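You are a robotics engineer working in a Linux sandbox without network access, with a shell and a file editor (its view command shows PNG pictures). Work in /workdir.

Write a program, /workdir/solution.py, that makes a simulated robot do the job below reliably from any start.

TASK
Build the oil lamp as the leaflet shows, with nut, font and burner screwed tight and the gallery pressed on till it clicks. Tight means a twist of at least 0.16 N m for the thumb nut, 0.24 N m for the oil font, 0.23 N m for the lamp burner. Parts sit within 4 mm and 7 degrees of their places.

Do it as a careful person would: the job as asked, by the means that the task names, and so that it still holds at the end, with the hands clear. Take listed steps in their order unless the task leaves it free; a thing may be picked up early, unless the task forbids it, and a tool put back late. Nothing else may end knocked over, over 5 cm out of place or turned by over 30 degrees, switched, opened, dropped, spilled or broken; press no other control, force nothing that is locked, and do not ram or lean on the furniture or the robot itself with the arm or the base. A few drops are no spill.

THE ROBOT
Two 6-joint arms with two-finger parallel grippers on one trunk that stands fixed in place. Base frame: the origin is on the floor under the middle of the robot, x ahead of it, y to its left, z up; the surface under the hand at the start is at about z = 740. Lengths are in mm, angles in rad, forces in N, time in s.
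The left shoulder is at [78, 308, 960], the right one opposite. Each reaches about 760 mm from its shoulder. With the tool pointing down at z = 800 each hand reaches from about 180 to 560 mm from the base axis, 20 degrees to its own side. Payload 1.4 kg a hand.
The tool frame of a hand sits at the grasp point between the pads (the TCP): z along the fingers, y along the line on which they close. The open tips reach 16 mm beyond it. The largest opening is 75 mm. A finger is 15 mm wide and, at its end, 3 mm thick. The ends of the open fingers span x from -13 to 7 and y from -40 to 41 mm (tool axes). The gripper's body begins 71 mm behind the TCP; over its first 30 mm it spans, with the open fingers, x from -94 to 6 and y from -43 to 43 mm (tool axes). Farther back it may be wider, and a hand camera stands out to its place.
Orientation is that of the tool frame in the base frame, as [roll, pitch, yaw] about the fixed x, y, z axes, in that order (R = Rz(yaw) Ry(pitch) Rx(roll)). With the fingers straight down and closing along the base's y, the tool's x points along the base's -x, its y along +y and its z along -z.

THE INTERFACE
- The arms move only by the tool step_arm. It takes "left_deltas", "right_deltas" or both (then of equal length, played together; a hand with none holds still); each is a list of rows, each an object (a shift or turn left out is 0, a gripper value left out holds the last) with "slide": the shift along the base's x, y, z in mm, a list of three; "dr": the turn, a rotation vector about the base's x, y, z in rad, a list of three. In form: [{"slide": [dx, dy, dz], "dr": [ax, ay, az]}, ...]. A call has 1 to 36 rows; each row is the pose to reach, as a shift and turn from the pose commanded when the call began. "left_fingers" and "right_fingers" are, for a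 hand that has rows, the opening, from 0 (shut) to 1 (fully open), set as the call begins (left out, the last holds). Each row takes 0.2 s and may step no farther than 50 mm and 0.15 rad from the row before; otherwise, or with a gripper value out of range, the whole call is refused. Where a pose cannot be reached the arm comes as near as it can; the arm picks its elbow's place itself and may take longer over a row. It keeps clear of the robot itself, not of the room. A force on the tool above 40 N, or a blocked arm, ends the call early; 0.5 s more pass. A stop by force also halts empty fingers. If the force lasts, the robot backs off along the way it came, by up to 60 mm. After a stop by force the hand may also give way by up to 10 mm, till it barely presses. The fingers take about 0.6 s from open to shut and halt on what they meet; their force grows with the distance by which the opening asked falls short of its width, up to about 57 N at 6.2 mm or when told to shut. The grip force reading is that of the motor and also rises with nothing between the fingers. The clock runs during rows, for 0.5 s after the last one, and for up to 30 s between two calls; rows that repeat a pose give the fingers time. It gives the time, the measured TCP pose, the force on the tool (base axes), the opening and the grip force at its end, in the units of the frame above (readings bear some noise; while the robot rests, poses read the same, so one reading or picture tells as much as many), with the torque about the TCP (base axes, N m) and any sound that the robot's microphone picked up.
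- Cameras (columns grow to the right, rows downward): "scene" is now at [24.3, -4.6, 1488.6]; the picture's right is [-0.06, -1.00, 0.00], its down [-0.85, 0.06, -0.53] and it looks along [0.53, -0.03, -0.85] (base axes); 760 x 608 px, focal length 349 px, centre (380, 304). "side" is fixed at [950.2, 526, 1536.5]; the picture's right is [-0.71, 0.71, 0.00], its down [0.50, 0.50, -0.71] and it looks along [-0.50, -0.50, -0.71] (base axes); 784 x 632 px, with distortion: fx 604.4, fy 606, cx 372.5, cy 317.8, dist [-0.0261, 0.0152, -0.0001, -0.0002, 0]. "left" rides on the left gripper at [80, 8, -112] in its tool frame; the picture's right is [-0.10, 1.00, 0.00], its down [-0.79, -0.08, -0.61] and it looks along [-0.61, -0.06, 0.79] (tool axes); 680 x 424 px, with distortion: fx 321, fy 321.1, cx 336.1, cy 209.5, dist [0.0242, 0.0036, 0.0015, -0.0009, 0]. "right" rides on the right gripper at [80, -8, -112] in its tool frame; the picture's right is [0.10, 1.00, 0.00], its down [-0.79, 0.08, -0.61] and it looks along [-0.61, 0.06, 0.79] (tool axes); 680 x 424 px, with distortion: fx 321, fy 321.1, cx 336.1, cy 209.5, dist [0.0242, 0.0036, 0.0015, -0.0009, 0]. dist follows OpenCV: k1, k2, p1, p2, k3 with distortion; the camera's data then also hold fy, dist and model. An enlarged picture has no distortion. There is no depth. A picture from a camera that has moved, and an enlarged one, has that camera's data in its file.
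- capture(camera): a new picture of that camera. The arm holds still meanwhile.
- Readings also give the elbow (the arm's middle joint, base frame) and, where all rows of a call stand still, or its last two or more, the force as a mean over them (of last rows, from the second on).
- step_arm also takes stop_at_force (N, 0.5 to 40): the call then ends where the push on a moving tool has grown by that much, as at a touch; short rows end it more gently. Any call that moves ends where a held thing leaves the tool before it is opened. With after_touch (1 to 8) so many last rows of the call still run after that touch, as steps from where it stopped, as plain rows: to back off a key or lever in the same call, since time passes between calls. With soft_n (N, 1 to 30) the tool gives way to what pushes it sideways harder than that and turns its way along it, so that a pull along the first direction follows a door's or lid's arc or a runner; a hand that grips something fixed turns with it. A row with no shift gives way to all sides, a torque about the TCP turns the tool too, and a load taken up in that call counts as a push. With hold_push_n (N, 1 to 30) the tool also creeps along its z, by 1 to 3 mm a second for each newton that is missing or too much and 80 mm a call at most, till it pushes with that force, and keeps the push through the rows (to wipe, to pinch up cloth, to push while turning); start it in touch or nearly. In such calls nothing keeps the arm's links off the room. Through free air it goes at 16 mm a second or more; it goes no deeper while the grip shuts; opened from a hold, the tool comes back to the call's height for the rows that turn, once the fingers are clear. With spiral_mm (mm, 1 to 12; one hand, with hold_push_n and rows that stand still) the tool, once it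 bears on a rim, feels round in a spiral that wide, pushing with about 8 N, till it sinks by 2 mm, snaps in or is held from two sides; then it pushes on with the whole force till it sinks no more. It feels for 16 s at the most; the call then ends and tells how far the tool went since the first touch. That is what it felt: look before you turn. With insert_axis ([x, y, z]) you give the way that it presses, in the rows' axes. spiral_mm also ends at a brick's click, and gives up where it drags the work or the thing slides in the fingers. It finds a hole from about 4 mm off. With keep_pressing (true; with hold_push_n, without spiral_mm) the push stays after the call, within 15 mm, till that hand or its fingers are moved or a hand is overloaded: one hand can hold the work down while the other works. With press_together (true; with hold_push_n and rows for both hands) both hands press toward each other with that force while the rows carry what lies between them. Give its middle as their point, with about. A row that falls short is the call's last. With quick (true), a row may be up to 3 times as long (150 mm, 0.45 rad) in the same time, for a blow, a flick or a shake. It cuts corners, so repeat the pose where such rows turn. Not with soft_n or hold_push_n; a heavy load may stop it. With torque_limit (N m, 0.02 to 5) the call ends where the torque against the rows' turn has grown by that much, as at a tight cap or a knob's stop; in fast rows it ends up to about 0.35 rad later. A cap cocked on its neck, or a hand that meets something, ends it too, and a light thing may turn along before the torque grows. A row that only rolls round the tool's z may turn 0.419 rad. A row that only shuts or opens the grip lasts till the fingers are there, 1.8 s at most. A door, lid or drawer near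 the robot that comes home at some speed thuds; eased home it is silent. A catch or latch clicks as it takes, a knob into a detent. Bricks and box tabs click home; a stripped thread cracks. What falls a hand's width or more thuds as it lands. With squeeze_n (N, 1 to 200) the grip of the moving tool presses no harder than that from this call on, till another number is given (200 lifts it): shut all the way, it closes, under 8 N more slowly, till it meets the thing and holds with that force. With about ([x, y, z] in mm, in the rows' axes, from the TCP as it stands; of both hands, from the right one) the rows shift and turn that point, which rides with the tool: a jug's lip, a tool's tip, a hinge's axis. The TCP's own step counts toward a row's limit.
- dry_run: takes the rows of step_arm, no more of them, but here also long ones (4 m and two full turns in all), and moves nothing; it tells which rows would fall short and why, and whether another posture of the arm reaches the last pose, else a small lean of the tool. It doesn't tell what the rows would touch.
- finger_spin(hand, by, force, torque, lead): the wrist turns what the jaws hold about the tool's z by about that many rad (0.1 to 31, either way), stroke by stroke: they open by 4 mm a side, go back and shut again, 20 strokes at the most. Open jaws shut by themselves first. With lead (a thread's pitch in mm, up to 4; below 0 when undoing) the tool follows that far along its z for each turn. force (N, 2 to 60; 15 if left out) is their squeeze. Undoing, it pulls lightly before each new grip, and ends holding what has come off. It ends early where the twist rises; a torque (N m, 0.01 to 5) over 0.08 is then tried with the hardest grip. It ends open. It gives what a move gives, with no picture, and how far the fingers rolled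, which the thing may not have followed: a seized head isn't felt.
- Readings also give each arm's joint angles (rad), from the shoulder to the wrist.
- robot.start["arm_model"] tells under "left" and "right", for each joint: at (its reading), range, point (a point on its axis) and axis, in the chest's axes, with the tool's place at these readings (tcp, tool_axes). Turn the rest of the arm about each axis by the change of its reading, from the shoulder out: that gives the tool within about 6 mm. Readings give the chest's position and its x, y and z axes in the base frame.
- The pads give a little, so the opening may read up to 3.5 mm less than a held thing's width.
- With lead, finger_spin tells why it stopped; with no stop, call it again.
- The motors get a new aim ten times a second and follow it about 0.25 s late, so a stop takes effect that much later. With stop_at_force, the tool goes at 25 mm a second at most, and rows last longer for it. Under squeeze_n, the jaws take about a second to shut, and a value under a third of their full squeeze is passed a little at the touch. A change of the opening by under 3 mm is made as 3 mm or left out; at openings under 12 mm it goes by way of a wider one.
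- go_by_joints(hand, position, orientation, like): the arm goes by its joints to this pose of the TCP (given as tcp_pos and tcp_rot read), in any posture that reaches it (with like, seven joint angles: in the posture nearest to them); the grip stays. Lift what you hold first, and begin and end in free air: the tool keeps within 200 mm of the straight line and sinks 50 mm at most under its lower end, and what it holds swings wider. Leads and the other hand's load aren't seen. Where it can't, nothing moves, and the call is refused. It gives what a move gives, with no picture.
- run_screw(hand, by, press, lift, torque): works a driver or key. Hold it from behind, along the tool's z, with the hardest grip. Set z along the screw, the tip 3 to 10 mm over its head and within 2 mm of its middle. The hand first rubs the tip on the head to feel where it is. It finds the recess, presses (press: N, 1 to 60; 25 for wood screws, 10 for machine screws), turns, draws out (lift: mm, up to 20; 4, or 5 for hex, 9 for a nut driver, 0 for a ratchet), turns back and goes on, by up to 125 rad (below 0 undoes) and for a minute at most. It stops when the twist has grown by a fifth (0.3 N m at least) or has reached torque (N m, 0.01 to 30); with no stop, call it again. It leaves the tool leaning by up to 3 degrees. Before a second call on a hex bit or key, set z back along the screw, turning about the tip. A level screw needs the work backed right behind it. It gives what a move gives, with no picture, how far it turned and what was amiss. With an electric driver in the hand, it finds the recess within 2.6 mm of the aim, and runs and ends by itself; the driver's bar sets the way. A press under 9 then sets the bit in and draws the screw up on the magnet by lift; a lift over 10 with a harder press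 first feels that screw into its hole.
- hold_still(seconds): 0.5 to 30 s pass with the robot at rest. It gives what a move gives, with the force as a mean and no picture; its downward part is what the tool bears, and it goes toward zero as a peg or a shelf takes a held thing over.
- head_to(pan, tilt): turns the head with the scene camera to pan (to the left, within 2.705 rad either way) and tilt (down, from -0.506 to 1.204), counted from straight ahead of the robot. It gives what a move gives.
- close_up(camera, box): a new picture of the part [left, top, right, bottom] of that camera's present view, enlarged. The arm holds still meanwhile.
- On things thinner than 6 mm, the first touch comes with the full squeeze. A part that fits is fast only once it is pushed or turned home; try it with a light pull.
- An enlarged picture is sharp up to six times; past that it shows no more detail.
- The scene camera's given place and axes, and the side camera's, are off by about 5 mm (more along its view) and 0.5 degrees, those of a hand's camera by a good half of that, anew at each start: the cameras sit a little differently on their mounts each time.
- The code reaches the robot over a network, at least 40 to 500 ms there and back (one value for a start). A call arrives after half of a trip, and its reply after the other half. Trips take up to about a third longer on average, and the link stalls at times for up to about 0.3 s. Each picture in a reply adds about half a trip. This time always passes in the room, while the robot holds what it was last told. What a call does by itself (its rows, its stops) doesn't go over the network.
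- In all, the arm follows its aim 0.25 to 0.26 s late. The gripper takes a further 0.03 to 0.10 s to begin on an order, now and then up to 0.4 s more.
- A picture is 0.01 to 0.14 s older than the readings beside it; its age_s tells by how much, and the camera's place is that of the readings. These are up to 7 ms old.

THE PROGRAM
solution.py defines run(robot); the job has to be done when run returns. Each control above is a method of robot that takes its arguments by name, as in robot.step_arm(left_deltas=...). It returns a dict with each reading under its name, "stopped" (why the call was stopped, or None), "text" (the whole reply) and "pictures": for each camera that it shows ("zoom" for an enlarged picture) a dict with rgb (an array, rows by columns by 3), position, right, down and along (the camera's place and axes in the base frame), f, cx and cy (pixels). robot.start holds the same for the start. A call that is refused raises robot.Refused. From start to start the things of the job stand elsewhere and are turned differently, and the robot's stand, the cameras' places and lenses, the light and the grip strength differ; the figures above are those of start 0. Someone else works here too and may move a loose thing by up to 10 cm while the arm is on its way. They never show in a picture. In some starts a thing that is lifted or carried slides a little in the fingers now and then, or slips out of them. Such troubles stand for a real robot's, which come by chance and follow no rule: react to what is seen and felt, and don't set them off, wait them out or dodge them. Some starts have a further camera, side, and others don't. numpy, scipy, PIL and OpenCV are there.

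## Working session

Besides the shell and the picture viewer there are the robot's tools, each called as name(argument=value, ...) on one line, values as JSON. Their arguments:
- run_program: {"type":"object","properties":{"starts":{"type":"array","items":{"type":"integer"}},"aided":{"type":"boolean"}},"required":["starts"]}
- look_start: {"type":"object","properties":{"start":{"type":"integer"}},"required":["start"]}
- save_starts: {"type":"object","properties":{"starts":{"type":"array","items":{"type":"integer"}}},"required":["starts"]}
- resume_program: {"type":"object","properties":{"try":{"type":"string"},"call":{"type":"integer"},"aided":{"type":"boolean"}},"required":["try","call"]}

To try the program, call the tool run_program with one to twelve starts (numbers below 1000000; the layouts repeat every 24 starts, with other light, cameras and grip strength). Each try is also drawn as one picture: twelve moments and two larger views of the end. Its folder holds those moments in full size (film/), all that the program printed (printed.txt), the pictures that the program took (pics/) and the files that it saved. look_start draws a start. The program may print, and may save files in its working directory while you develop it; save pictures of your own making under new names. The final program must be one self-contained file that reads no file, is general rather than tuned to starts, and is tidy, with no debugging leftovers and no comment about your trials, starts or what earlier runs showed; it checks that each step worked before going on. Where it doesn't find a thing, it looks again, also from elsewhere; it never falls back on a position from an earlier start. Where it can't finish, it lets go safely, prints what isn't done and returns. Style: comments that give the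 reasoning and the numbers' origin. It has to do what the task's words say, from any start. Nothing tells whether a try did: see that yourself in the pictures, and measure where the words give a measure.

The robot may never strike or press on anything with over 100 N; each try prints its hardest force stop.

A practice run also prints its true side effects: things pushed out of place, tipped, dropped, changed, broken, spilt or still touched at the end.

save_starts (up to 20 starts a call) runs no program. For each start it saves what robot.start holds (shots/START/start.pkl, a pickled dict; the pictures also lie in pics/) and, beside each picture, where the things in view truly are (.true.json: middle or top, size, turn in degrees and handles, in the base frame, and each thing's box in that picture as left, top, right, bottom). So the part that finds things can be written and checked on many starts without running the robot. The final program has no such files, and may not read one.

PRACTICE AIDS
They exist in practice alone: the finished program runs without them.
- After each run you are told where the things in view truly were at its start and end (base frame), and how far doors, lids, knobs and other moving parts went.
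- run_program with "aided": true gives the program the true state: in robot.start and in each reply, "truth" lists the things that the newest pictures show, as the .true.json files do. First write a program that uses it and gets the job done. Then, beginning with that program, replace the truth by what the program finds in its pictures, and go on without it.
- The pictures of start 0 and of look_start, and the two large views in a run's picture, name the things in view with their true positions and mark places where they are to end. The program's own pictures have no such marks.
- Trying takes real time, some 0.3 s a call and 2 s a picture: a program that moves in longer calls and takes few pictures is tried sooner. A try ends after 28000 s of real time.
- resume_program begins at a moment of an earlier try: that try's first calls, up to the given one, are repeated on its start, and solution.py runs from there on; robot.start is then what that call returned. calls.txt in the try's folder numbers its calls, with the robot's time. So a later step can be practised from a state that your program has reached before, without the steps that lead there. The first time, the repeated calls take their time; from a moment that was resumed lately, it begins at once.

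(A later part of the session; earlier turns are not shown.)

```bash
cd /workdir; ls; cat solution.py; cat build.sh; ./build.sh; wc -l lamp.py; cat dev/wrap.py; ls runs | tail -20; df -h /workdir | tail -1
```

```text
build.sh
dev
lamp.py
pics
runs
shots
solution.py
src
start0
import sys; sys.path.insert(0,'/workdir/dev')
import wrap
def run(robot): wrap.go(robot)
#!/bin/bash
cd /workdir; cat $(LC_ALL=C ls src/[0-9a-z]_*.py) > lamp.py
2550 lamp.py
"""dev wrapper round lamp.py: logs, snapshots, checkpoints"""
import os; os.environ['OPENBLAS_NUM_THREADS']='1'
import sys,pickle,copy,traceback,time,importlib.util,shutil
shutil.copy('/workdir/lamp.py','lamp_used.py')
spec=importlib.util.spec_from_file_location('lamp','lamp_used.py'); lamp=importlib.util.module_from_spec(spec); sys.modules['lamp']=lamp; spec.loader.exec_module(lamp)
from lamp import *
np.set_printoptions(precision=1,suppress=True,linewidth=200); cv2.setNumThreads(1)
NAME={'lamp base':'base','foot dome':'dome','black ring':'black ring','lamp stem':'stem','brass ring':'brass ring','glass bead':'bead','brass cup':'cup','shade holder':'holder','round wick':'wick','flame spreader':'spreader','glass chimney':'chimney','lamp shade':'shade','shade crown':'crown','thumb nut':'nut','oil font':'font','lamp burner':'burner'}
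class S: calls=0; pics=0; truth={}; t=0; job=None; stop=None; hook=None; cpu=0
LOG=open('log.txt','w'); SNAP=open('snaps.pkl','wb')
def log(*a): print(f'{S.calls:4d} {S.t:5.0f}',*a,file=LOG,flush=True)
def where(skip=2):
    return '/'.join(f.name for f in traceback.extract_stack()[:-skip] if 'lamp_used' in f.filename and f.name not in('attempt','build','run','<listcomp>','<lambda>'))
class Spy:
    def __init__(s,robot): s.r=robot; s.start=robot.start; s.Refused=robot.Refused
    def __getattr__(s,k):
        def f(**kw):
            S.calls+=1; r=getattr(s.r,k)(**kw); S.t=r.get('time_s',S.t); S.pics+=len(r.get('pictures') or {})
            for t in r.get('truth',[]): S.truth[NAME.get(t['name'],t['name'])]=t
            if k=='step_arm':
                h='left' if 'left_deltas' in kw else 'right'; extra=[l for l in r['text'].split('\n') if l and not l.startswith(('left_','right_','time','chest','head','left joints','right joints','truth'))]
                log('  mv',h[0],len(kw[h+'_deltas']),where(),'F',np.array(r[h+'_force']),'Mz',r[h+'_ft_torque'][2],'w',r[h+'_grip_width'],r[h+'_grasp_force'],*extra)
            return r
        return f
def terr(W,n):
    t=S.truth.get(n)
    if t is None or n not in W.local: return ''
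    return f"err {W.middle(n)-t['centre']} tilt {tilt_of(W.pose(n))/DEG:.1f}/{t['tilt']}"
def light(W):
    c=copy.copy(W); c.P=W.P.astype(np.float32)
    for k in('error','local','parent','q','width','play'): setattr(c,k,copy.deepcopy(getattr(W,k)))
    return c
def patch(cls,name):
    def deco(f):
        old=getattr(cls,name); setattr(cls,name,lambda *a,**k:f(old,*a,**k))
    return deco
@patch(Rig,'picture')
def _(old,s,*a,**k):
    v=old(s,*a,**k); v.number=S.calls; return v
@patch(World,'observe')
def _(old,W,view,names=None,least=1):
    b=light(W); r=old(W,view,names,least); w=where(); a=light(W); a.P=None
    pickle.dump(dict(n=S.calls,pic=view.number,cam=view.camera,tag=w,W=b,after=a,names=names,shares=r,truth=dict(S.truth)),SNAP); SNAP.flush()
    d={n:W.middle(n)-b.middle(n) for n in r}
    log(f'LOOK#{view.number}',view.camera,w,' '.join(f'{n[:5]}:{x:.2f}' for n,x in r.items()),'| max move',max([(round(float(norm(x)),1),n) for n,x in d.items()],default=''),*[f'| {n} {np.round(W.on_lamp(n)[:3,3],1)} {W.on_lamp(n)[:2,2]/DEG}' for n in r if W.parent[n] in SIDE and n!='base' and norm(W.on_lamp(n)[:2,3])<30])
    return r
@patch(Job,'pick')
def _(old,J,n,plan):
    H=despun(plan.hold); log('PICK',n,plan.hand,f'tilt {np.arctan2(H[0,2],-H[2,2])/DEG:.0f} merit {plan.merit:.1f} rise {plan.rise:.0f}',J.world.pose(n)[:3,3],terr(J.world,n)); old(J,n,plan)
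    log('HELD',n,(J.world.local[n]@plan.hold)[:3,3],rotvec((J.world.local[n]@plan.hold)[:3,:3])/DEG,terr(J.world,n))
@patch(Rig,'settle')
def _(old,R,h,T,point,within,tries=6):
    c=S.calls; old(R,h,T,point,within,tries); log('  settled',S.calls-c,apply(T,point)-apply(R.world.pose(h),point),'bias',R.bias[h]*1e3)
@patch(Job,'turn')
def _(old,J,h,n,*a):
    a0=azimuth_of(J.world.pose(h)); k=len(J.felt); r=old(J,h,n,*a); t=S.truth.get(n,{}); b=S.truth.get('base',{})
    log('TURN',n,r,np.round(np.array(J.felt[k:])*100).astype(int),f'med {np.median(J.felt[:30]):.2f}',f'{(a0-azimuth_of(J.world.pose(h))+.5)%(2*np.pi)-.5:.2f} z {J.world.local[n][2,3]:.1f} yaw {yaw_of(J.world.pose(n))/DEG:.0f} true',t.get('foot_top_z'),t.get('yaw'),'base',b.get('centre'),b.get('yaw'),b.get('tilt')); return r
@patch(Job,'inspect')
def _(old,J,h,n):
    old(J,h,n); T=J.world.on_lamp(n); log('SITS',n,T[:3,3]-[0,0,PARTS[n].seat],T[:2,2]/DEG,terr(J.world,n),'base',terr(J.world,'base'))
@patch(Job,'attempt')
def _(old,J,step,*a):
    r=old(J,step,*a); tag=a[0] if a else step.__name__; log('==== DONE' if r else '==== FAILED',tag,f'cpu {time.process_time():.0f}')
    robot,J.rig.robot=J.rig.robot,None; rep=J.rig.reply; J.rig.reply={k:v for k,v in rep.items() if k!='pictures'}
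    lens=J.rig.lens; J.rig.lens={c:View(v.camera,v.stated,v.f,v.c,v.rgb[...,:0]) for c,v in lens.items()}
    pickle.dump((J,S.calls),open(f'cp_{tag}.pkl','wb')); J.rig.robot=robot
    if tag==S.stop: raise SystemExit
    return r
import fcntl,gc,resource
START=int(os.getcwd().split('start')[-1].split('_')[0]) if 'start' in os.getcwd() else 0
RNG=np.random.default_rng(START); DROPS={}
if START>=1008: DROPS={n:int(RNG.integers(2)) for k,n in enumerate(ORDER) if RNG.random()<(0.25 if k<6 else 0.45)}
log('DROPS',DROPS)
@patch(Rig,'follow')
def _(old,R,h,path,*a,**k):
    n=R.held(h); w=where()
    if n in DROPS and 'put_on' in w and 'travel' in w:
        if DROPS[n] and 'bring_near' in w: return old(R,h,path,*a,**k)
        del DROPS[n]; j=int(RNG.uniform(0.1,1)*(len(path)-1))+1; old(R,h,path[:j]); T=R.world.on_lamp(n)[:3,3]
        old(R,h,(list(path[j:j+2])+[path[min(j+1,len(path)-1)]]*2),opening=R.world.width[h]+20); R.world.forget(n); R.call('hold_still',seconds=1)
        raise Trouble(f'FORCED drop of {n} at {T}')
    return old(R,h,path,*a,**k)
_find=lamp.find
def find_(world,table,views,names,*a,**k):
    f=None
    if len(views)>2 and names:
        f=open(f'/tmp/slot{START%3}','w'); fcntl.flock(f,fcntl.LOCK_EX)
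    try: r=_find(world,table,views,names,*a,**k)
    finally:
        if f:
            for v in views: v.smaller={}; v.__dict__.pop('edge_maps',None); v.__dict__.pop('gradient',None)
            f.close()
    if names and len(names)<10: log('FIND',where(),names,{n:(round(float(q),2),terr(world,n)) for n,q in r.items()})
    return r
lamp.find=find_
@patch(Search,'guesses')
def _(old,s,n,point,within):
    t=time.process_time(); r=old(s,n,point,within); log(f'GUESS#{s.view.number}',n,where(),point,f'cpu {time.process_time()-t:.0f}',[(round(float(q),2),int(tilt_of(T)/DEG),f) for q,T,f in r[:6]],'true',S.truth.get(n,{}).get('centre'),S.truth.get(n,{}).get('tilt')); 
    W=light(s.world); pickle.dump(dict(n=S.calls,pic=s.view.number,cam=s.view.camera,tag=where()+'/guess',W=W,after=W,names=[n],shares={},truth=dict(S.truth),point=point),SNAP); return r
@patch(Search,'confirm')
def _(old,s,n,T,floor,ray):
    r=old(s,n,T,floor,ray); log(f'  confirm#{s.view.number} {r[0]:.2f} tilt {tilt_of(T)/DEG:.0f}>{tilt_of(r[1])/DEG:.0f}',floor,apply(r[1],PARTS[n].middle)); return r
@patch(Scout,'examine')
def _(old,s,n,point):
    r=old(s,n,point); log('EXAMINED',n,r,terr(s.world,n),S.truth.get(n,{}).get('centre')); return r
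def say(*a):
    if a[0].startswith('Trouble'):
        w='/'.join(f.name for f in traceback.extract_tb(sys.exc_info()[2])[1:] if 'lamp_used' in f.filename); print(S.calls,*a,'@',w); log('!!!!',*a,'@',w)
    elif not a[0].endswith('is on.'): print(*a)
lamp.print=say
def go(robot,stop=None,resume=None):
    S.stop=stop
    try:
        if resume is None: return lamp.run(Spy(robot))
        J,S.calls=pickle.load(open(resume,'rb')); J.rig.robot=Spy(robot); J.rig.note(robot.start); tag=resume.split('cp_')[1][:-4]
        for h in SIDE: J.rig.take_over(h)
        if tag=='prepare': J.attempt(J.site_base)
        for n in ORDER[ORDER.index(tag)+1 if tag in ORDER else 0:]:
            if not J.attempt(J.add,n): break
            J.done.append(n)
        J.attempt(J.finish)
    except SystemExit: pass
    finally: print('calls',S.calls,'t',S.t,'MB',resource.getrusage(0).ru_maxrss//1000)
028_start7
028_start9
029_start0
029_start10
029_start2
029_start5
029_start7
029_start9
030_start1008
030_start1010
030_start1013
030_start1015
030_start1017
030_start1018
030_start49
030_start51
030_start52
030_start54
030_start56
030_start59
/dev/vda        252G  9.3G   72G  12% /
```

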